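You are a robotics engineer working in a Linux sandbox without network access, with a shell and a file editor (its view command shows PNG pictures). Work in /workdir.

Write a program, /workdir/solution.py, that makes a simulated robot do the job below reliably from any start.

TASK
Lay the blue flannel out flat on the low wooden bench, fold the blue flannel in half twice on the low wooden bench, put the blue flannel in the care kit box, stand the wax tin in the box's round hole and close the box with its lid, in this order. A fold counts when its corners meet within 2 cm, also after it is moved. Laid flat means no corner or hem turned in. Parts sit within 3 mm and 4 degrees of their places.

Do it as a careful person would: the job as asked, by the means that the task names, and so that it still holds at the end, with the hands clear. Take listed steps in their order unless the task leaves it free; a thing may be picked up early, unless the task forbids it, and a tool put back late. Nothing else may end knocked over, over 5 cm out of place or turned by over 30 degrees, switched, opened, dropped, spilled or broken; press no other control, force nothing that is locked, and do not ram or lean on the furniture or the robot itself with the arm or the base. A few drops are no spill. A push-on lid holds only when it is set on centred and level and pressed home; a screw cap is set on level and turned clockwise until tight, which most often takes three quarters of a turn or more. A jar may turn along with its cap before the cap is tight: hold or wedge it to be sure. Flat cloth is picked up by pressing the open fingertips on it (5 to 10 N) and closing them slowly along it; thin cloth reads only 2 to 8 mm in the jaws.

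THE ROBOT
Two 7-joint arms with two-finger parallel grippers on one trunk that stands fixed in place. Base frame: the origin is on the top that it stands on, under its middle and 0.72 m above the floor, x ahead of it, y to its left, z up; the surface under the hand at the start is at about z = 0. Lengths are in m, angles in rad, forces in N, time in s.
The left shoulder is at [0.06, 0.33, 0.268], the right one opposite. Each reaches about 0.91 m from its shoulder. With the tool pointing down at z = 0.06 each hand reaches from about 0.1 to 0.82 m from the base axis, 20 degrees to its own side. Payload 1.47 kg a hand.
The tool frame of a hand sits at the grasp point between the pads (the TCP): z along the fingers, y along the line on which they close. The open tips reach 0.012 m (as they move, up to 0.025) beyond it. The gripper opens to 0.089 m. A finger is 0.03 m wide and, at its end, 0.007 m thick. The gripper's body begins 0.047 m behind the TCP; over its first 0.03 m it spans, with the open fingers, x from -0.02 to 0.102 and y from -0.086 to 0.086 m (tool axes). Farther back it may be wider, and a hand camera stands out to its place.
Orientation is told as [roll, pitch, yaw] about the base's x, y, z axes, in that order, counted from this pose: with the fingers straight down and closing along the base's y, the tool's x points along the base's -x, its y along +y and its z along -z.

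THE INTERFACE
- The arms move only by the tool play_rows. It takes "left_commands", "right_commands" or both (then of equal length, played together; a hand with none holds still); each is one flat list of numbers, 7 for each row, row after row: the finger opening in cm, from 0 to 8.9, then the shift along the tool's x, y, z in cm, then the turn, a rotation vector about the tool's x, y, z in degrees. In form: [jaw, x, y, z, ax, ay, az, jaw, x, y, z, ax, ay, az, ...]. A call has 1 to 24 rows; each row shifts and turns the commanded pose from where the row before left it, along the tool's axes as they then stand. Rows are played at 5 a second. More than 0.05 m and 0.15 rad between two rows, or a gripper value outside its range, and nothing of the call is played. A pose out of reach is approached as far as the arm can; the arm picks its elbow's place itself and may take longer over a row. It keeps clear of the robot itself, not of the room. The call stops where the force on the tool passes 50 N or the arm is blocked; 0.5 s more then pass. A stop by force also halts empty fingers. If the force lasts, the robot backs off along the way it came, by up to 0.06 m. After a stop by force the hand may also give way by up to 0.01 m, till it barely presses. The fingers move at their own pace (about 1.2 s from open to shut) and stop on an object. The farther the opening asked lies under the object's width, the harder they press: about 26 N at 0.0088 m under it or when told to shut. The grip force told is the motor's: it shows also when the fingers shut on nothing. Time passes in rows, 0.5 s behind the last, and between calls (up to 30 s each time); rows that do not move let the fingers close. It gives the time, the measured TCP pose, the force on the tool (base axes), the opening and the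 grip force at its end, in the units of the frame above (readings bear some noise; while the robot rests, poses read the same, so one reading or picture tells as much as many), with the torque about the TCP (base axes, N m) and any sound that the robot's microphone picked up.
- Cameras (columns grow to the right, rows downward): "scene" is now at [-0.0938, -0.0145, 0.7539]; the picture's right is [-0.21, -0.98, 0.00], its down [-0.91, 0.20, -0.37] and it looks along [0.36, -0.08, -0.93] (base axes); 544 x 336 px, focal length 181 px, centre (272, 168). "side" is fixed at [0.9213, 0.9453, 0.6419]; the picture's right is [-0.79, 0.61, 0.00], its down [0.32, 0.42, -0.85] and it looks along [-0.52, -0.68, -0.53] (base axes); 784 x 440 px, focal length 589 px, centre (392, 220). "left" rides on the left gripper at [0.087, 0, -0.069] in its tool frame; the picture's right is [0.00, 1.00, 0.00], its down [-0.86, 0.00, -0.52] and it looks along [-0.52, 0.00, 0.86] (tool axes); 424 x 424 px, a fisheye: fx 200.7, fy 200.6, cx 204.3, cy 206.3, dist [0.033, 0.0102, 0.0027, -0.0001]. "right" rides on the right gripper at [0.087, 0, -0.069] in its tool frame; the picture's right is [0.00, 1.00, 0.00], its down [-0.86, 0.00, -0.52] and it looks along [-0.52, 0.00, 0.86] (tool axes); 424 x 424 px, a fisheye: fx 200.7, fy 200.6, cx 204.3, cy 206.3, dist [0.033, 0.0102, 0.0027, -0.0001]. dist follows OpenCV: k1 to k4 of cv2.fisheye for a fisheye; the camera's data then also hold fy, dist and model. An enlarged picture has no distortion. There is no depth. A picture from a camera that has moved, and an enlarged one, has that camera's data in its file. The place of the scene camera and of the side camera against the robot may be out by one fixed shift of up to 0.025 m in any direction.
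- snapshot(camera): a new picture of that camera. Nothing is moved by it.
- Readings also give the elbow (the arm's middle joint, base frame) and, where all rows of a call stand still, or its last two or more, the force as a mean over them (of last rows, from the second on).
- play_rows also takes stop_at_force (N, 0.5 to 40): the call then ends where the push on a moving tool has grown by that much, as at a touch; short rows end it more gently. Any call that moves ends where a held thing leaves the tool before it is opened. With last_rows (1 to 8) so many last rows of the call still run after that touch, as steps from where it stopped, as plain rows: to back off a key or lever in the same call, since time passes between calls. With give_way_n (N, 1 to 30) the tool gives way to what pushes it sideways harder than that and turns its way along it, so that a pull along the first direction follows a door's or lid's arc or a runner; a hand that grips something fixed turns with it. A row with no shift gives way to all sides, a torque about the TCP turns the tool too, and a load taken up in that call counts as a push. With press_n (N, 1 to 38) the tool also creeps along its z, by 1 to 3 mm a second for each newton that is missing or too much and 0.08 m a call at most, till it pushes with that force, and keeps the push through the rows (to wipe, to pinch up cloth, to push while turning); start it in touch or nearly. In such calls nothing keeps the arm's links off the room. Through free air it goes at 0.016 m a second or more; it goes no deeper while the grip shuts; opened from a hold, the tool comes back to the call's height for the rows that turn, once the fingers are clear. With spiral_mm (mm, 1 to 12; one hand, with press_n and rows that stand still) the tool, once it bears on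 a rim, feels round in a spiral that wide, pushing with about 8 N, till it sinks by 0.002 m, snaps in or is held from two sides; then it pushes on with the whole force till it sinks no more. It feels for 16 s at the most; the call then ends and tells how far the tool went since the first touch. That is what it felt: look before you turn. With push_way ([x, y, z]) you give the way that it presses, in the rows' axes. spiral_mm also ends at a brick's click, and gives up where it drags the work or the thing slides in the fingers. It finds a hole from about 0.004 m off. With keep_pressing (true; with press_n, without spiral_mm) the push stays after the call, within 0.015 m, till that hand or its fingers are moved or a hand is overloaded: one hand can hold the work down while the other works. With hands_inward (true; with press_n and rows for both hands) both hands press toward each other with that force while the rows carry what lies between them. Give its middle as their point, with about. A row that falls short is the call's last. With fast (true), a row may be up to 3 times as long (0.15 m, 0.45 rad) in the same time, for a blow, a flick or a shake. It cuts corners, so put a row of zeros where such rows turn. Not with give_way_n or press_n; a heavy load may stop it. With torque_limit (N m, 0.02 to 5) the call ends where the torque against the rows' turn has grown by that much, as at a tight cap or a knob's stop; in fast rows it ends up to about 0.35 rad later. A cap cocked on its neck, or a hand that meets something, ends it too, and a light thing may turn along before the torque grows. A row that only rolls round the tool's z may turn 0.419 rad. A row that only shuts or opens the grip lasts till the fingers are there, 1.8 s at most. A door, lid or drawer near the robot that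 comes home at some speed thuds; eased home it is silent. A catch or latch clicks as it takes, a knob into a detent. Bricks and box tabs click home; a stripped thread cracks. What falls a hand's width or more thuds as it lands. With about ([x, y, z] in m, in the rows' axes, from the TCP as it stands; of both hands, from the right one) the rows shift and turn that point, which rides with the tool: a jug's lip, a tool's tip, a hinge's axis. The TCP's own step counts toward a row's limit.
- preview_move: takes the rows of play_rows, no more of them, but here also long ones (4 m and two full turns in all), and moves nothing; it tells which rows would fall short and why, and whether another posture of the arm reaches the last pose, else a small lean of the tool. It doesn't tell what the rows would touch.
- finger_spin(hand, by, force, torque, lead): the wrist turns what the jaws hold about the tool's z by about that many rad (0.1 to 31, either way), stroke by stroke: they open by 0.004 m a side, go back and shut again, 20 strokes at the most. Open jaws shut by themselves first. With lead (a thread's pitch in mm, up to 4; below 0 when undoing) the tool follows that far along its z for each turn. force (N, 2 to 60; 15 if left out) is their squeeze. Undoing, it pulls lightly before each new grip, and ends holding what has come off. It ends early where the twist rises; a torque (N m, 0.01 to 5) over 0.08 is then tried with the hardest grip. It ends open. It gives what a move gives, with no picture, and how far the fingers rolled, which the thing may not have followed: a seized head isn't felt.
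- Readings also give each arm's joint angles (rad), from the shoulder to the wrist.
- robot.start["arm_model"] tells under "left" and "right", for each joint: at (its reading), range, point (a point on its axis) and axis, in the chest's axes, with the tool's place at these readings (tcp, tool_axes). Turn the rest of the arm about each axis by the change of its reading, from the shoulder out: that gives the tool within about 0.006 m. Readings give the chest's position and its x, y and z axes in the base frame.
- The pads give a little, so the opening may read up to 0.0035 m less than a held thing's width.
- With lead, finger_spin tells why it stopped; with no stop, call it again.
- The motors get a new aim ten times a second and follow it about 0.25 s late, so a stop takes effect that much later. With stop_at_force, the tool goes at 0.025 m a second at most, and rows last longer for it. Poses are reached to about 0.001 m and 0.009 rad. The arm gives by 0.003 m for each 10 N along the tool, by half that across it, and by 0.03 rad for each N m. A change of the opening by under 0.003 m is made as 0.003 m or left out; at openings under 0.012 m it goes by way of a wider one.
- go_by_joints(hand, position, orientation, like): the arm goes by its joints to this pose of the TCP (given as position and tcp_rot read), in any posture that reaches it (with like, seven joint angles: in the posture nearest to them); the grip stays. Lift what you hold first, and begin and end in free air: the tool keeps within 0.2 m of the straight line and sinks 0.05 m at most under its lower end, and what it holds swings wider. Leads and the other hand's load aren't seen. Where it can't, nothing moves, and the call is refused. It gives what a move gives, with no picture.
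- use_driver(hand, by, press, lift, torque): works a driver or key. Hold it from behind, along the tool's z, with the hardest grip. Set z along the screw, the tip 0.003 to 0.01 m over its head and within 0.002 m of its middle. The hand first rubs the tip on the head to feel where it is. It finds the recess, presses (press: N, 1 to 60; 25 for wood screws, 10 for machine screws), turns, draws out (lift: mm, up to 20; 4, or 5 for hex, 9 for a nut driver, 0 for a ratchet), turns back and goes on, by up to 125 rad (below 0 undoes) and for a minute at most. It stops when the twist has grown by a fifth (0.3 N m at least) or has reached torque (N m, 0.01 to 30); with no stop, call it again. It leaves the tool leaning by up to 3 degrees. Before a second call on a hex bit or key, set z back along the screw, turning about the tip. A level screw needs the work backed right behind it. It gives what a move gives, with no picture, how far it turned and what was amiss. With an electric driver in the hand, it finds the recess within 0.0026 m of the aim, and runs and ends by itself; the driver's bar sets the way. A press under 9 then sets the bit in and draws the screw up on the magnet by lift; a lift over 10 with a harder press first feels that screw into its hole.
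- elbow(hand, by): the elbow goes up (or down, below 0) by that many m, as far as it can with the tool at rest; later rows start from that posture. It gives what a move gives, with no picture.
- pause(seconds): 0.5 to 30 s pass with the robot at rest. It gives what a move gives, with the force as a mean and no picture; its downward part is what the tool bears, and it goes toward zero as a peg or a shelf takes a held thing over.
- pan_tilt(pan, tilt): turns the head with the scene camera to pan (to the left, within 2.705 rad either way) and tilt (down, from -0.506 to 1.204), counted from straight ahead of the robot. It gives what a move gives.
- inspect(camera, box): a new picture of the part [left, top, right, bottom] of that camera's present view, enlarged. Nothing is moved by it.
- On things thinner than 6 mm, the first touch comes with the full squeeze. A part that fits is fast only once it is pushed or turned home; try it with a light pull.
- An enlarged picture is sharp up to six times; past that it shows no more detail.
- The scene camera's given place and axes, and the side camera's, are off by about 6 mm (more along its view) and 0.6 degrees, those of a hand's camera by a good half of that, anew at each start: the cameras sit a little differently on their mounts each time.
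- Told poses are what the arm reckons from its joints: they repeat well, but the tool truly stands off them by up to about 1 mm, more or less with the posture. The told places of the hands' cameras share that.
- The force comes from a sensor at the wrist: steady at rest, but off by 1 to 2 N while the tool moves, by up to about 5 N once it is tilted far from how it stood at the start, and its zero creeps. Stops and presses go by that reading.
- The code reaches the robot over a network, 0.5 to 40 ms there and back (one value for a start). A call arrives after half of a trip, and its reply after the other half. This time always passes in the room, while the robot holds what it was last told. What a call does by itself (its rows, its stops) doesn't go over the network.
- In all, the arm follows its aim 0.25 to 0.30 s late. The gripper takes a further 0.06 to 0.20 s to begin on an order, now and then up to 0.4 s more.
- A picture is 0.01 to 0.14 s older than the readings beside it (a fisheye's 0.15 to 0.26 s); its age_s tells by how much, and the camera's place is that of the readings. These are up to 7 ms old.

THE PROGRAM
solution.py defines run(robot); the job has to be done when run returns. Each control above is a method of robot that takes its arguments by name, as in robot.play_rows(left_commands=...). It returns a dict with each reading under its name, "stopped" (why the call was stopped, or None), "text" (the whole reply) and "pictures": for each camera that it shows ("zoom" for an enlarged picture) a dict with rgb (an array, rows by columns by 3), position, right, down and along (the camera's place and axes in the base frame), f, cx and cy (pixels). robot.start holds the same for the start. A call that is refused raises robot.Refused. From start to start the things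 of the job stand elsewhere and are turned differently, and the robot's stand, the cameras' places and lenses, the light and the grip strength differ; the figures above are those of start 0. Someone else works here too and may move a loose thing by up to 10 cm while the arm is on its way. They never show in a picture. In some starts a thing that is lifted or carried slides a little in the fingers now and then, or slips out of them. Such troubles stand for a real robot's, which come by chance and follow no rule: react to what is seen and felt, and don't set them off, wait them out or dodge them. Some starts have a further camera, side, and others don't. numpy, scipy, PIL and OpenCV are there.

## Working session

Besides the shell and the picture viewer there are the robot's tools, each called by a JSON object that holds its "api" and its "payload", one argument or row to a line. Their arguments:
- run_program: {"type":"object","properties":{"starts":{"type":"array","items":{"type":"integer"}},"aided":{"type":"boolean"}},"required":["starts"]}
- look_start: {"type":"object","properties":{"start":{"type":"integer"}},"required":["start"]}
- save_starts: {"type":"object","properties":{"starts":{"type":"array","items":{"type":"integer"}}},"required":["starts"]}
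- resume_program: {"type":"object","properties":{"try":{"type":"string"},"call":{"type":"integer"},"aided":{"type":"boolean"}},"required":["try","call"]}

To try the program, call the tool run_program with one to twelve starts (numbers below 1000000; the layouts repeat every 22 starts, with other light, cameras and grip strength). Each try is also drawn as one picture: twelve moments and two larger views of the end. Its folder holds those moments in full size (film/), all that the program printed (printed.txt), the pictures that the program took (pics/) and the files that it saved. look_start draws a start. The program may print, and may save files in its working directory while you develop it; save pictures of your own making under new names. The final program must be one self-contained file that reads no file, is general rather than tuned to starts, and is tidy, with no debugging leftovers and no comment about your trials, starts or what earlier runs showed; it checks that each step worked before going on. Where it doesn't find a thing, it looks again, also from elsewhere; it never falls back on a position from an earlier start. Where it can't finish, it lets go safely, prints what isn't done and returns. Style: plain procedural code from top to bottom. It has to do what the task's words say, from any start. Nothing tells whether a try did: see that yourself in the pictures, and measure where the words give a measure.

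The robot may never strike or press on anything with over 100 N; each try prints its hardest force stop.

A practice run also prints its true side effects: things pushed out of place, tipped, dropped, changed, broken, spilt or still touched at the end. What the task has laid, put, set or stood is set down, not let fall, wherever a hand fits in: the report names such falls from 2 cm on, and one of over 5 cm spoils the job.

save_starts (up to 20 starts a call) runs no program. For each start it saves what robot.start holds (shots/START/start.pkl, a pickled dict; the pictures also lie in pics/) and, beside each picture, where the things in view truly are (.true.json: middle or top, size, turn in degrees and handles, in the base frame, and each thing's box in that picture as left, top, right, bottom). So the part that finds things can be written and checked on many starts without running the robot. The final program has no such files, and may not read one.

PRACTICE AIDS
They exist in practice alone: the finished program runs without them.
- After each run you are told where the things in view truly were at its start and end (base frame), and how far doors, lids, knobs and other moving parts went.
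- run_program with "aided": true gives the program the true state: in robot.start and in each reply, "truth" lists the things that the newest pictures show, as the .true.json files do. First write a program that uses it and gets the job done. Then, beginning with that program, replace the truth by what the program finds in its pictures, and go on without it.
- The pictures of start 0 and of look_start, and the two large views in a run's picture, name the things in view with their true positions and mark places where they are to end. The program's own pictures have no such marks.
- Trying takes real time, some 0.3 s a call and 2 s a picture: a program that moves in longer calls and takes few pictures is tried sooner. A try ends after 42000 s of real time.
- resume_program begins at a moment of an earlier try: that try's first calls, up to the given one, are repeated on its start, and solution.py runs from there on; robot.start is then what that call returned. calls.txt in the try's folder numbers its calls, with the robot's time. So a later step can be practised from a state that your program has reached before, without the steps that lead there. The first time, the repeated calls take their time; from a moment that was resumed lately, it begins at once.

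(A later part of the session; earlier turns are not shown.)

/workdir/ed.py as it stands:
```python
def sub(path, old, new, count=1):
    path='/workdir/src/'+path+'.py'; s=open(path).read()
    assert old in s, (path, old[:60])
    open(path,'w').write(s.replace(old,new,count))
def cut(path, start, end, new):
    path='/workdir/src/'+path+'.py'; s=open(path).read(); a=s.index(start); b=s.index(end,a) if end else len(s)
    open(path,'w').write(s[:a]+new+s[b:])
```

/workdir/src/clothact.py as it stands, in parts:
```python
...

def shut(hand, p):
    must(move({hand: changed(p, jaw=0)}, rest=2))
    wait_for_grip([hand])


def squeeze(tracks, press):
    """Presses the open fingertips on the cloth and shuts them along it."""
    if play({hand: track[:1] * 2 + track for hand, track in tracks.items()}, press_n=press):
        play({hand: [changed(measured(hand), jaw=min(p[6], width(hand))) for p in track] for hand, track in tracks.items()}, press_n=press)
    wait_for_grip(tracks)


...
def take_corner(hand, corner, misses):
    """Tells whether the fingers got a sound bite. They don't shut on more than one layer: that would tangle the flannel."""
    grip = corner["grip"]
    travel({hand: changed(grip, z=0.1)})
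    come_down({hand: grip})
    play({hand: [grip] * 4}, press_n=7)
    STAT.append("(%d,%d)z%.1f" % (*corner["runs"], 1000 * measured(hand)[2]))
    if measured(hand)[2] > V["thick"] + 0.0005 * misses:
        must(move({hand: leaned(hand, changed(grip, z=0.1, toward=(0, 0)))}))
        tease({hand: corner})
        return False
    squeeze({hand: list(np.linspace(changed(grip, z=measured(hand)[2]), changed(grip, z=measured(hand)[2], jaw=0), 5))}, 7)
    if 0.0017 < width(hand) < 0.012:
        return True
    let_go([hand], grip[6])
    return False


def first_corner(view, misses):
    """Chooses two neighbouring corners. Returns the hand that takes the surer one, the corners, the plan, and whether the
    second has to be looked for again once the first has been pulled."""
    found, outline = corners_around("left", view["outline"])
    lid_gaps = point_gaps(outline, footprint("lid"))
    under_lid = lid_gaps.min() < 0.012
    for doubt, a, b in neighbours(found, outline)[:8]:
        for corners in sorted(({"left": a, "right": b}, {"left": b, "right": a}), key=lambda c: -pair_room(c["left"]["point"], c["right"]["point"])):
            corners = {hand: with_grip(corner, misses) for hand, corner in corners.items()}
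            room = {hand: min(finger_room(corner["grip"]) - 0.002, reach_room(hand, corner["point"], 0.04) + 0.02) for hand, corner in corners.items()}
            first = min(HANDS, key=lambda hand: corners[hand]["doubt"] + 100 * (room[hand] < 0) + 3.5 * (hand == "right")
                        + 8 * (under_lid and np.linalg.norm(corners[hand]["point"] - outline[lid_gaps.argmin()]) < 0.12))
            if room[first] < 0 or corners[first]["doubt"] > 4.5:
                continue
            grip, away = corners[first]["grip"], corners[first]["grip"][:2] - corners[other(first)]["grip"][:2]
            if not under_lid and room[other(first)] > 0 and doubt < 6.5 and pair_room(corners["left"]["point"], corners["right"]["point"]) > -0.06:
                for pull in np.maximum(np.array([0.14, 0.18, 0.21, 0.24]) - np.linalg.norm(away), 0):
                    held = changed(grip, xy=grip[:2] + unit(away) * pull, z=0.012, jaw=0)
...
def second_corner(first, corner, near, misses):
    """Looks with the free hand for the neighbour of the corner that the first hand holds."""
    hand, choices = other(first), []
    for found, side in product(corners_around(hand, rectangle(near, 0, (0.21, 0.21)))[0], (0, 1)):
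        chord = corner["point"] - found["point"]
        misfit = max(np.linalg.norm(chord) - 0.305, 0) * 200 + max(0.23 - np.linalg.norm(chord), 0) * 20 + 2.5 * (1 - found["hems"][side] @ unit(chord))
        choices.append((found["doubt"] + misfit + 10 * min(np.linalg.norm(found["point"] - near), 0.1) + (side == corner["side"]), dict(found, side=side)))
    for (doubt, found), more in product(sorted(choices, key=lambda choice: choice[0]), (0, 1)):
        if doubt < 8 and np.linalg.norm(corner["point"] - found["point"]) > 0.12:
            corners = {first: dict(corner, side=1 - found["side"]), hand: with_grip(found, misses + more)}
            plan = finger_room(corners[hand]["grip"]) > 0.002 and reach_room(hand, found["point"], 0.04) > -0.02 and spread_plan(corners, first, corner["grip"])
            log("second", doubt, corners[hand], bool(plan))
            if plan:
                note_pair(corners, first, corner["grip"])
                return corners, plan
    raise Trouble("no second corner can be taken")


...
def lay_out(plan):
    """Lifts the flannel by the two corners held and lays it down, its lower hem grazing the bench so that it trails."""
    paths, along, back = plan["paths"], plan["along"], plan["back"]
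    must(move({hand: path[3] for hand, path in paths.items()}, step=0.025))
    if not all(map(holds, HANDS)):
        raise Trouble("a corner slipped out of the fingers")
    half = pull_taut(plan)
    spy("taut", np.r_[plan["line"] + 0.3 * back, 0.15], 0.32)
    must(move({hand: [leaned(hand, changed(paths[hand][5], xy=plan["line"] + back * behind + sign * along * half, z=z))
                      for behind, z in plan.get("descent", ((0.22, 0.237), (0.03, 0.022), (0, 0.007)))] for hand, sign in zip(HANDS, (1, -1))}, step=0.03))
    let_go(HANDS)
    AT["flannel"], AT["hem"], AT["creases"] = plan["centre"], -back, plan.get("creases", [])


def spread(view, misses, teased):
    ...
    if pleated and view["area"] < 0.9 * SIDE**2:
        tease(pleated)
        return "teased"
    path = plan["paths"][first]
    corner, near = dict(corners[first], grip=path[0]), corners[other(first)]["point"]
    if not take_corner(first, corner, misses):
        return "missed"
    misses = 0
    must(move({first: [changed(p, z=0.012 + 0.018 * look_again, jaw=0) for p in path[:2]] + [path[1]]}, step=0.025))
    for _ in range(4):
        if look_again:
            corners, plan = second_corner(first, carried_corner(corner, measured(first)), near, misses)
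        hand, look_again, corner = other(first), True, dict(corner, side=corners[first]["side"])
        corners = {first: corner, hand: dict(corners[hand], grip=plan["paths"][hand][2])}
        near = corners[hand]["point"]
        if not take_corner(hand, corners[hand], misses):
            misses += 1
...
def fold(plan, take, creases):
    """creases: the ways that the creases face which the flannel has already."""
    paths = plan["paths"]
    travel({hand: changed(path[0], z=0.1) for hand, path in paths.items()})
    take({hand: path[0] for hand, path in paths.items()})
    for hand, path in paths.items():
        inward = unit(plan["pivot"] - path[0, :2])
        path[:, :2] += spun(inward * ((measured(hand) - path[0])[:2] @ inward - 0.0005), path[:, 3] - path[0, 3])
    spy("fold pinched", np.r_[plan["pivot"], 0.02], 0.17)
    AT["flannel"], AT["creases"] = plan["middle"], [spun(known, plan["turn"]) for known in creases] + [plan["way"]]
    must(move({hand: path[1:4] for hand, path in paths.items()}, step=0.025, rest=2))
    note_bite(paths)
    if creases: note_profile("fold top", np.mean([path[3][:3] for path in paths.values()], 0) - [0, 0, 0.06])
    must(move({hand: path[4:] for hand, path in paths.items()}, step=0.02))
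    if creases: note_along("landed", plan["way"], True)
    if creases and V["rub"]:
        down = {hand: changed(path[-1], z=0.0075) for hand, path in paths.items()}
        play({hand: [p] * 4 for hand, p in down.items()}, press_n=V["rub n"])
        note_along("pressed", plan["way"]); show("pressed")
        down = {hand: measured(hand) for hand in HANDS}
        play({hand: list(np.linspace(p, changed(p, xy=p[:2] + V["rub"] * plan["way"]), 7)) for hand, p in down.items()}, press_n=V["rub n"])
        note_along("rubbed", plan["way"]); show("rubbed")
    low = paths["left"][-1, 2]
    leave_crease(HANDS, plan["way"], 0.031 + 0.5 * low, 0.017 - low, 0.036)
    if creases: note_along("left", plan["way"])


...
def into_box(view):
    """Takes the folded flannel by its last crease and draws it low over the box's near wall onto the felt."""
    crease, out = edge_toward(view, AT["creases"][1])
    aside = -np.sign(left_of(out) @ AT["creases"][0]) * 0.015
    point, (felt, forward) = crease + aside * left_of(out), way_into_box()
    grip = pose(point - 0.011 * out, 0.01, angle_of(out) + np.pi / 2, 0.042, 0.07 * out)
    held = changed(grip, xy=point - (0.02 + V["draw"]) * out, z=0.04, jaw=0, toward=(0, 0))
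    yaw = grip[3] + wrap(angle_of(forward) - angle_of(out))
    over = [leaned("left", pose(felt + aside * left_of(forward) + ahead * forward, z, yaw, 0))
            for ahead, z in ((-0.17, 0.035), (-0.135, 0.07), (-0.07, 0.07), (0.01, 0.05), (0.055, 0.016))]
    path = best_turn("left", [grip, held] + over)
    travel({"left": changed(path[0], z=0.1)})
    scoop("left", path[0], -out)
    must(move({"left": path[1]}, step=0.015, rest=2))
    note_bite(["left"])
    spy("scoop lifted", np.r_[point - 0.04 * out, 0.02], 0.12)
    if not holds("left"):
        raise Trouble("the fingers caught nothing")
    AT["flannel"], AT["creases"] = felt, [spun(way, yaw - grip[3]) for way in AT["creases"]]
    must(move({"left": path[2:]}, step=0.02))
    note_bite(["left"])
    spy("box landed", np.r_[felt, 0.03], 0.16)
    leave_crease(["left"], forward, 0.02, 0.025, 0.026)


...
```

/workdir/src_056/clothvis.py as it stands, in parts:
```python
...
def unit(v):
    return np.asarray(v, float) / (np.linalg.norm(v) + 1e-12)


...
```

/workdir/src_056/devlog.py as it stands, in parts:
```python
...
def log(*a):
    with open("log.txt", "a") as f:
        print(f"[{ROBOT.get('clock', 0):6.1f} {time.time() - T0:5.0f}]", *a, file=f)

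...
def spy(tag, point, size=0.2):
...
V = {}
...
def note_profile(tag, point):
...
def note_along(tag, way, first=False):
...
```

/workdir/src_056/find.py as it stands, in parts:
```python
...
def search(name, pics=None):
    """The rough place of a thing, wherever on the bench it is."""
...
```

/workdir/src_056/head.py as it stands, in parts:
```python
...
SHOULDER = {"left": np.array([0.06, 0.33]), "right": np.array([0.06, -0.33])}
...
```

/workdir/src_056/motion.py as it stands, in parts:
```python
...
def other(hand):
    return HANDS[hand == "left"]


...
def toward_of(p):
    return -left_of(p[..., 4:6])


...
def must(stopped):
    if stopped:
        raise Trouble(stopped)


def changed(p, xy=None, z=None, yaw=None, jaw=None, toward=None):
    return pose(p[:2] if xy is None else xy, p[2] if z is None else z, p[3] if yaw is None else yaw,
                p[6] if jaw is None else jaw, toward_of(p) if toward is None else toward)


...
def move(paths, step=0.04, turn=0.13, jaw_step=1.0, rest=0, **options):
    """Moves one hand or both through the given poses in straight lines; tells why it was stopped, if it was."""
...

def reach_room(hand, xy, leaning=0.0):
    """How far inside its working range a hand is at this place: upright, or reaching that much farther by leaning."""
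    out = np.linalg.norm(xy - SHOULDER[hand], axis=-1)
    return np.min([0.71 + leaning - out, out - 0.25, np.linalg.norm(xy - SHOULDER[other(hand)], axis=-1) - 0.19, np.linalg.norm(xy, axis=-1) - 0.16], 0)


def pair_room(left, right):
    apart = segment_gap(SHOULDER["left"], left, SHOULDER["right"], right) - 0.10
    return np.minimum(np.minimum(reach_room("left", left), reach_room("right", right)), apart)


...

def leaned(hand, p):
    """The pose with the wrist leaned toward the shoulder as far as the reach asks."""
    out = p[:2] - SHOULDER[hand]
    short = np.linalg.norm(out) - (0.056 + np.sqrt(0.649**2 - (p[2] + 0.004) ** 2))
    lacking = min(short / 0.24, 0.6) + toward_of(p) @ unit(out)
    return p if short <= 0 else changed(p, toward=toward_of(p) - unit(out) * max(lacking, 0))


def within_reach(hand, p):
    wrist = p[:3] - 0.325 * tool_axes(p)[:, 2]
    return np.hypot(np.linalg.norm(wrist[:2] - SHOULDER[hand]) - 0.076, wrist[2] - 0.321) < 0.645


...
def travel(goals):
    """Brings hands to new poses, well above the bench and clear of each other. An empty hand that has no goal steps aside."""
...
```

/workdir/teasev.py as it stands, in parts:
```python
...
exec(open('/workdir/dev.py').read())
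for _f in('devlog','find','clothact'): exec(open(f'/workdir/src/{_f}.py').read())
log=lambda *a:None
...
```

```bash
cd /workdir && cp -r src src_058 && cat > /tmp/p.py <<'E'
from ed import *
cut('clothact','    if creases and V["rub"]:','    low = paths["left"][-1, 2]','')
sub('clothact','''    if creases: note_along("left", plan["way"])\n''','')
sub('clothact','''    if creases: note_along("landed", plan["way"], True)\n''','')
sub('clothact','''    if creases: note_profile("fold top", np.mean([path[3][:3] for path in paths.values()], 0) - [0, 0, 0.06])\n''','')
sub('clothact','''    spy("fold pinched", np.r_[plan["pivot"], 0.02], 0.17)\n''','')
sub('clothact','''    spy("taut", np.r_[plan["line"] + 0.3 * back, 0.15], 0.32)\n''','')
sub('clothact','''    spy("scoop lifted", np.r_[point - 0.04 * out, 0.02], 0.12)\n''','')
sub('clothact','''    spy("box landed", np.r_[felt, 0.03], 0.16)\n''','')
cut('clothact','def shut(hand, p):','def squeeze','')
cut('motion','def reach_room','def pair_room','''def reach_room(hand, xy, leaning=0.0):
    """How far inside its working range a hand is at this place: upright, or reaching that much farther by leaning."""
    out, from_other = (np.linalg.norm(xy - SHOULDER[side], axis=-1) for side in (hand, other(hand)))
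    return np.min([0.71 + leaning - out, out - 0.25, from_other + leaning / 2 - 0.19, np.linalg.norm(xy, axis=-1) - 0.16], 0)


''')
cut('motion','def leaned','def within_reach','''def leaned(hand, p):
    """The pose with the wrist leaned as far as it has to be: toward a shoulder that is far off, away from the other arm's."""
    out, from_other = p[:2] - SHOULDER[hand], p[:2] - SHOULDER[other(hand)]
    short = np.linalg.norm(out) - (0.056 + np.sqrt(0.649**2 - (p[2] + 0.004) ** 2))
    for way, lean in ((-unit(out), min(short / 0.24, 0.6)), (unit(from_other), min(5 * (0.21 - np.linalg.norm(from_other)), 0.3))):
        if lean > 0:
            p = changed(p, toward=toward_of(p) + way * max(lean - toward_of(p) @ way, 0))
    return p


''')
sub('clothact','''    grip = corner["grip"]
    travel({hand: changed(grip, z=0.1)})
    come_down''','''    grip = leaned(hand, corner["grip"])
    travel({hand: leaned(hand, changed(grip, z=0.1))})
    come_down''')
sub('clothact','reach_room(hand, corner["point"], 0.04) + 0.02)','reach_room(hand, corner["grip"][:2], 0.02) + 0.01)')
sub('clothact','reach_room(hand, found["point"], 0.04) > -0.02 and','reach_room(hand, corners[hand]["grip"][:2], 0.02) > -0.01 and')
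sub('clothact','''    must(move({first: [changed(p, z=0.012 + 0.018 * look_again, jaw=0) for p in path[:2]] + [path[1]]}, step=0.025))''','''    must(move({first: [leaned(first, changed(p, z=0.012 + 0.018 * look_again, jaw=0)) for p in path[:2]] + [leaned(first, path[1])]}, step=0.025))''')
sub('clothact','''    must(move({hand: path[3] for hand, path in paths.items()}, step=0.025))
    if not all''','''    must(move({hand: leaned(hand, path[3]) for hand, path in paths.items()}, step=0.025))
    if not all''')
E
PYTHONPATH=. python3 /tmp/p.py && grep -n 'V\[' src/clothact.py src/rigidact.py src/motion.py src/find.py src/plan.py src/rigid.py src/vis.py src/clothvis.py | cut -c1-170; cat mock.py | head -150
```

```text
src/clothact.py:72:    squeeze({hand: [changed(grip, xy=grip[:2] + inward * share * ((grip[6] - 0.007) / 2 + V["draw"]), jaw=jaw) for jaw, share in zip(jaws, shares)]}, 8
src/clothact.py:118:    return dict(corner, grip=pose(corner["point"] + V["along"] * hem + (0.015 + wider / 2) * left_of(hem) * (1 - 2 * side), 0.007, angle_of(hem), 0.04
src/clothact.py:154:        choices = [free_stretch(hand, corner["point"] - 0.005 * out, spun(way, turn), V["tease"] - 0.02 * abs(turn), -5, 0.015) for turn in (0, 0.4, -
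src/clothact.py:175:    if measured(hand)[2] > V["thick"] + 0.0005 * misses:
src/clothact.py:421:                paths[hand] = free_stretch(hand, end - 0.016 * apart - 0.001 * (V["lead"] + 3) * outward[k], unit(outward[k] + 0.2 * apart),
src/clothact.py:422:                                           0.001 * V["lead"] + 0.012 + SIDE - min(lengths[k - 1], lengths[k - 3]), V["lead"], 0.017)
src/clothact.py:523:        level = levelled({**grips, hem_hand: changed(grips[hem_hand], xy=grips[hem_hand][:2] - V["drag"] * inward, z=0.008, toward=(0, 0))})
src/clothact.py:526:        if V["drag"]:
src/clothact.py:528:        rolled = changed(tipped(slid, -inward, V["roll"]), z=slid[2] + 0.015 * V["roll"] - 0.001)
src/clothact.py:570:    STAT.append("hem %s" % hem_hand[0]); V["hem hand"] = hem_hand
src/clothact.py:571:    grips = {hem_hand: pose(hem - (V["in"] + V["drag"]) * across, 0.012, angle_of(-across), 0.045, V["roll"] * across),
src/clothact.py:573:    plan = fold_plan(grips, V["low"], V["tip"], lambda middle, way, turn: before_box(middle, way))
src/clothact.py:600:    held = changed(grip, xy=point - (0.02 + V["draw"]) * out, z=0.04, jaw=0, toward=(0, 0))
src/clothact.py:628:    while ROBOT["clock"] < V["limit"] + V["more"] * (expected == 2) * (not dressed):
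src/rigidact.py:171:    for _ in range(V["tries"]):
"""Kinematic stand-in for the robot with a crude renderer: lets all code paths run and checks row limits."""
import sys,pickle,numpy as np,glob,json,os,cv2
from scipy.spatial.transform import Rotation as Rot
R0=np.diag([-1.,1,-1])
rng=np.random.default_rng(0)
TEX=1+0.12*cv2.GaussianBlur(rng.normal(size=(1600,1600)),(0,0),2)*5
def H(a): return np.array([np.cos(a),np.sin(a)])
def rect(c,yaw,a,b): u,v=H(yaw)*a/2,H(yaw+np.pi/2)*b/2; return np.array([u+v,v-u,-u-v,u-v])+c[:2]
class Mock:
    class Refused(Exception): pass
    def __init__(s,i):
        s.start=pickle.load(open(f'/workdir/shots/{i}/start.pkl','rb')); th={}
        for f in glob.glob(f'/workdir/shots/{i}/pics/*.true.json'):
            for t in json.load(open(f))['things']: th[t['name']]=t
        s.r={k:v for k,v in s.start.items() if k!='pictures'}
        s.box=np.r_[np.array(th['care kit box inside']['top'][:2])+[-.0248,.0248],np.pi/4,0]
        s.lid=np.r_[th['maple box lid']['centre'][:2],np.radians(th['maple box lid']['yaw']),0]; s.tin=np.r_[th['red wax tin']['centre'][:2],0,0]
        oc=np.array(th['blue flannel']['own_corners'])[:,:2]; d=oc[2]-oc[3]; n=np.array([d[1],-d[0]])/np.linalg.norm(d)*0.13
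        s.cloth=np.array([oc[3]+n,oc[2]+n,oc[2],oc[3]]); s.own=None; s.held=None; s.cam=s.start['pictures']['left']; s.tell(); s.start['truth']=s.r['truth']; s.start['pictures']={}
    def tell(s):
        oc=np.c_[s.cloth if s.own is None else s.own,[0]*4]
        s.r['truth']=[dict(name='blue flannel',own_corners=oc.tolist(),centre=[*s.cloth.mean(0),0],top_z=.01,lies_open=.99)]+[dict(name=n,centre=[*p[:2],p[3]],yaw=np.degrees(p[2]),tilt=0) for n,p in(('care kit box',s.box),('maple box lid',s.lid),('red wax tin',s.tin))]
    def pose(s,h): return np.array(s.r[h+'_position']),Rot.from_euler('xyz',s.r[h+'_tcp_rot']).as_matrix()@R0
    def play_rows(s,fast=False,**k):
        s.r['stopped']=None
        for h in('left','right'):
            if h+'_commands' not in k: continue
            rows=np.array(k[h+'_commands']).reshape(-1,7); assert len(rows)<=24
            p,R=s.pose(h); q=list(s.r[h+'_joint angles']); sh=np.array([.06,.33 if h=='left' else -.33]); q[2]=0
            for r in rows:
                m=3 if fast else 1
                assert np.linalg.norm(r[1:4])<=5*m and np.radians(np.linalg.norm(r[4:]))<=.15*m and 0<=r[0]<=8.9,r
                a0=np.arctan2(*(p[:2]-sh)[::-1]); dp=R@r[1:4]/100; p=p+dp;R=R@Rot.from_rotvec(r[4:],degrees=True).as_matrix()
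                q[6]+=(-np.radians(r[6])-(np.arctan2(*(p[:2]-sh)[::-1])-a0))*(1 if h=='left' else -1)
                w=p-0.0*R[:,2]-0.3*R[:,2]; d=np.linalg.norm([np.linalg.norm(w[:2]-sh)-0.076,w[2]-0.321])
                if d>0.655 or abs(q[6])>3.05: print('  !! out of range',h,p.round(3),round(d,3),round(q[6],2))
                if h=='left':
                    if s.held is not None: s.held+=[dp[0],dp[1],-np.radians(r[6]),dp[2]]
                    if r[0]>0.1: s.held=None
                    elif s.held is None:
                        for t in(s.tin,s.lid):
                            if np.linalg.norm(t[:2]-p[:2])<.01 and p[2]<t[3]+.05: s.held=t
            if k.get('stop_at_force') in (3,4) and h=='left':
                dz=(0.053 if s.held is s.lid else 0.018 if s.held is s.tin else 0.048 if s.lid[3]>0.02 else 0.037)+0.025-p[2]; p=p+[0,0,dz]
                if s.held is not None: s.held[3]+=dz
            if k.get('press_n') and p[2]<0.04: p[2]=0.0263
            s.r[h+'_position']=list(p);s.r[h+'_tcp_rot']=list(Rot.from_matrix(R@R0).as_euler('xyz'));s.r[h+'_joint angles']=q
            s.r[h+'_grip_width']=max(rows[-1,0]/100,.004 if (k.get('press_n') or 9)>6 else .0025) if s.held is None or h=='right' else (.051 if s.held is s.tin else .02);s.r[h+'_grasp_force']=25
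        s.r['clock']+=len(rows)*.2+.5
        return dict(s.r,pictures={})
    def go_by_joints(s,hand,position,orientation,like):
        p0,R0_=s.pose(hand); s.r['stopped']=None; s.r[hand+'_joint angles']=list(like); s.r[hand+'_position']=list(position); s.r[hand+'_tcp_rot']=list(orientation); s.r['clock']+=1.5
        p,R=s.pose(hand); sh=np.array([.06,.33 if hand=='left' else -.33]); w=p-0.3*R[:,2]; d=np.linalg.norm([np.linalg.norm(w[:2]-sh)-0.076,w[2]-0.321])
        if d>0.655 or abs(like[6])>3.05: print('  !! joints out of range',hand,p.round(3),round(d,3),round(like[6],2))
        if hand=='left' and s.held is not None: s.held+=[*(p-p0)[:2],np.arctan2(R[1,0],R[0,0])-np.arctan2(R0_[1,0],R0_[0,0]),(p-p0)[2]]
        return dict(s.r,pictures={})
    def pause(s,seconds): return dict(s.r,pictures={})
    def camera(s,h):
        p,R=s.pose(h); al=np.array([-.52,0,.854]); return dict(s.cam,position=p+R@[.087,0,-.069],right=R[:,1],along=R@al,down=R@np.cross(al,[0,1,0]))
    def render(s,c):
        eye,d=s.g['rays'](c,np.stack(np.meshgrid(np.arange(424.),np.arange(424.)),-1),np.zeros(6)); d[...,2]=np.minimum(d[...,2],-1e-3)
        at=lambda z:(eye+d*((z-eye[2])/d[...,2:]))[...,:2]
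        def loc(p,z): q=at(z+p[3])-p[:2]; return q@H(p[2]),q@H(p[2]+np.pi/2)
        ij=((at(0)+.5)*1000).astype(int)%1600; im=TEX[ij[...,0],ij[...,1]][...,None]*np.array([160,120,90.])
        u,v=loc(s.box,.005); ins=(abs(u)<.106)&(abs(v)<.141); im[ins]=(65,80,65); im[ins&(v>.065)]=(130,75,55)
        u,v=loc(s.box,.015); im[(abs(u)<.106)&(abs(v-.103)<.038)&(np.hypot(u,v-.1)>.027)]=(225,185,115)
        q=at(.002); e=np.roll(s.cloth,-1,0)-s.cloth; cr=np.array([e[k,0]*(q[...,1]-s.cloth[k,1])-e[k,1]*(q[...,0]-s.cloth[k,0]) for k in range(4)])
        im[(cr>0).all(0)|(cr<0).all(0)]=(70,120,190)
        for z in np.linspace(0.005,.044,12):
            u,v=loc(s.box,z); o=np.maximum(abs(u)-.106,abs(v)-.141); im[(o<0)&(o>-.006)]=(130,75,55)
        u,v=loc(s.tin,.032); im[np.hypot(u,v)<.026]=(150,140,135); im[np.hypot(u,v)<.0205]=(110,100,97)
        u,v=loc(s.lid,.01); im[(abs(u)<.106)&(abs(v)<.141)]=(225,185,115)
        u,v=loc(s.lid,.025); im[np.hypot(u,v)<.01]=(170,120,20)
        s.tell(); return dict(c,rgb=np.clip(cv2.GaussianBlur(im,(0,0),.7),0,255).astype(np.uint8))
    def snapshot(s,camera): p=s.render(s.camera(camera)); return dict(s.r,pictures={camera:p})
    def inspect(s,camera,box):
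        assert min(box)>=0 and max(box)<=424,box
        c=s.camera(camera); _,d=s.g['rays'](c,np.array([[(box[0]+box[2])/2,(box[1]+box[3])/2]]),np.zeros(6)); al=d[0]; ri=np.cross(c['down'],al); ri/=np.linalg.norm(ri)
        p=s.render(dict(position=c['position'],along=al,right=ri,down=np.cross(al,ri),f=212/np.tan((box[2]-box[0])/400),cx=212,cy=212)); return dict(s.r,pictures={'zoom':p})
def hook(g,m):
    def after(name,f):
        o=g[name]
        def w(*a,**k): r=o(*a,**k); f(r,*a); m.tell(); return r
        g[name]=w
    AT=g['AT']; ang=g['angle_of']
    def sp(r,plan): m.own=None; m.cloth=rect(plan['centre'],ang(plan['along']),.296,.28)
    def st(r,*a): m.cloth=rect(m.cloth.mean(0),ang(m.cloth[0]-m.cloth[1]),.296,.296); m.cloth[[1,3]]+=(m.cloth.mean(0)-m.cloth[[1,3]])*.02;m.cloth[[0,2]]-=(m.cloth.mean(0)-m.cloth[[0,2]])*.02
    def fo(r,*a): m.cloth=rect(AT["flannel"],ang(AT["creases"][-1]),.148,.296 if len(AT["creases"])==1 else .15); m.own=m.cloth[[1,2,2,1]] if len(AT["creases"])==1 else None
    def bo(r,*a): m.cloth=rect(m.box[:2]+.035*H(-np.pi/4),m.box[2],.15,.15)
    after('lay_out',sp); after('fold',fo); after('into_box',bo); after('smooth',st)
    o=g['second_corner']
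    def sc(first,corner,near,bite):
        p=corner['point']; d=(near-p)/np.linalg.norm(near-p); n=np.array([-d[1],d[0]])*(1-2*corner['side'])*.12
        m.cloth=np.array([p,p+.26*d,p+.26*d+n,p+n]); m.tell(); return o(first,corner,near,bite)
    g['second_corner']=sc
if __name__=='__main__':
    for i in sys.argv[1:]:
        os.makedirs('/tmp/mock'+i,exist_ok=True);os.chdir('/tmp/mock'+i)
        if os.path.exists('log.txt'): os.remove('log.txt')
        g={};exec(compile(open('/workdir/solution.py').read(),'/workdir/solution.py','exec'),g);m=Mock(int(i));m.g=g;hook(g,m);g['run'](m);print(i,*g['STAT'])
```

```bash
cd /workdir && cat f2acc.py | head -30; python3 - <<'E'
import glob,re,numpy as np,ast
rows=[]
for d in sorted(glob.glob('runs/04[3-9]_start*')+glob.glob('runs/05*_start*')):
    try: L=open(d+'/log.txt').read().split('\n')
    except Exception: continue
    for i,l in enumerate(L):
        m=re.search(r'shape share (\S+) \[(.*)\] rect (\S+) (\S+) gap (\S+)',l)
        if m and .22<float(m[1])<.31 and i+1<len(L) and 'seen' in L[i+1]:
            oc=np.array(ast.literal_eval(re.search(r'true (\[\[.*\]\])',L[i+1])[1]))
            e=np.linalg.norm(oc[:,None]-oc[None],axis=-1).max()*1000
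            if e<45 and float(m[4])<.172: rows.append((oc[:,2].min()>.0045,float(m[4]),float(m[3]),float(m[1]),float(m[5]),e,d[5:]))
for box in (False,True):
    print('box' if box else 'bench')
    print('; '.join('%.0f/%.0f g%.0f:%.0f'%(r[1]*1000,r[2]*1000,r[4]*1000,r[5]) for r in sorted(rows) if r[0]==box))
E
```

```text
import re,glob,sys,numpy as np,ast
rows=[]
for n in sys.argv[1:]:
  for f in sorted(glob.glob('runs/%s_*/log.txt'%n)):
    L=open(f).read().split('\n')
    for i,l in enumerate(L):
        m=re.search(r'\[ *([\d.]+).*shape share (\S+) \[(.*)\] rect (\S+) (\S+) gap (\S+)',l)
        if m and i+1<len(L) and 'seen' in L[i+1]:
            s=re.search(r'seen (\S+) true (\[\[.*\]\])',L[i+1]); oc=np.array(ast.literal_eval(s.group(2)))
            d=np.sort(np.linalg.norm(oc[:,None]-oc[None],axis=-1)[np.triu_indices(4,1)])*1000
            share,short,long,gap=[float(m.group(k)) for k in (2,4,5,6)]
            if long<0.2 and short>.13 and d[-1]<75 and float(m.group(1))>60: rows.append((d[-1],share,short*1000,long*1000,gap*1000,oc[:,2].max()*1000,oc[:,2].min()*1000,f[5:-8],m.group(1),s.group(1)))
for r in sorted(rows): print('%3.0f sh%.3f %3.0f %3.0f gap%4.1f z%2.0f/%.0f %s %s %s'%r)
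bench
155/155 g6:18; 156/151 g2:18; 156/153 g9:12; 156/156 g5:18; 157/153 g3:11; 157/154 g2:16; 157/154 g3:16; 157/156 g5:8; 157/156 g6:9; 157/156 g2:15; 157/156 g2:11; 157/157 g5:28; 157/157 g7:16; 157/157 g7:13; 158/153 g3:10; 158/154 g9:20; 158/154 g3:16; 158/154 g3:20; 158/155 g3:18; 158/155 g3:16; 158/155 g4:17; 158/155 g2:13; 158/156 g8:16; 158/156 g3:18; 158/156 g6:17; 158/156 g2:11; 158/157 g4:28; 158/157 g5:19; 158/157 g4:13; 158/158 g5:11; 159/154 g2:10; 159/154 g2:10; 159/154 g3:12; 159/155 g2:13; 159/156 g4:18; 159/156 g4:17; 159/157 g8:17; 159/157 g6:19; 159/158 g6:19; 159/158 g6:20; 159/158 g10:26; 160/154 g4:14; 160/155 g6:27; 160/156 g7:17; 160/157 g2:17; 160/157 g4:24; 160/160 g8:23; 160/160 g9:23; 161/155 g4:19; 161/156 g4:29; 161/156 g16:23; 161/156 g6:27; 161/157 g4:23; 161/158 g6:23; 161/159 g11:26; 162/154 g7:28; 162/156 g4:24; 162/156 g4:17; 162/157 g12:22; 162/161 g13:23; 163/153 g2:16; 163/156 g8:18; 164/158 g12:22; 165/153 g8:21; 165/158 g17:25; 165/159 g8:27; 166/158 g14:25; 166/158 g7:29; 167/158 g13:26; 168/153 g17:29; 169/156 g13:40; 170/153 g14:33; 170/155 g6:34; 170/155 g12:31; 171/168 g9:45
box
150/150 g5:8; 151/148 g2:8; 151/150 g2:12; 151/151 g5:9; 151/151 g5:16; 151/151 g2:10; 151/151 g2:7; 152/152 g5:8; 153/148 g3:16; 153/148 g3:15; 153/150 g4:11; 153/150 g7:12; 153/152 g5:9; 153/153 g6:12; 154/150 g4:15; 154/150 g6:13; 154/152 g8:20; 156/156 g6:20; 157/149 g7:20; 157/152 g7:14; 158/152 g6:14; 158/157 g15:18; 159/149 g5:14; 161/146 g6:24; 162/148 g6:23
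```

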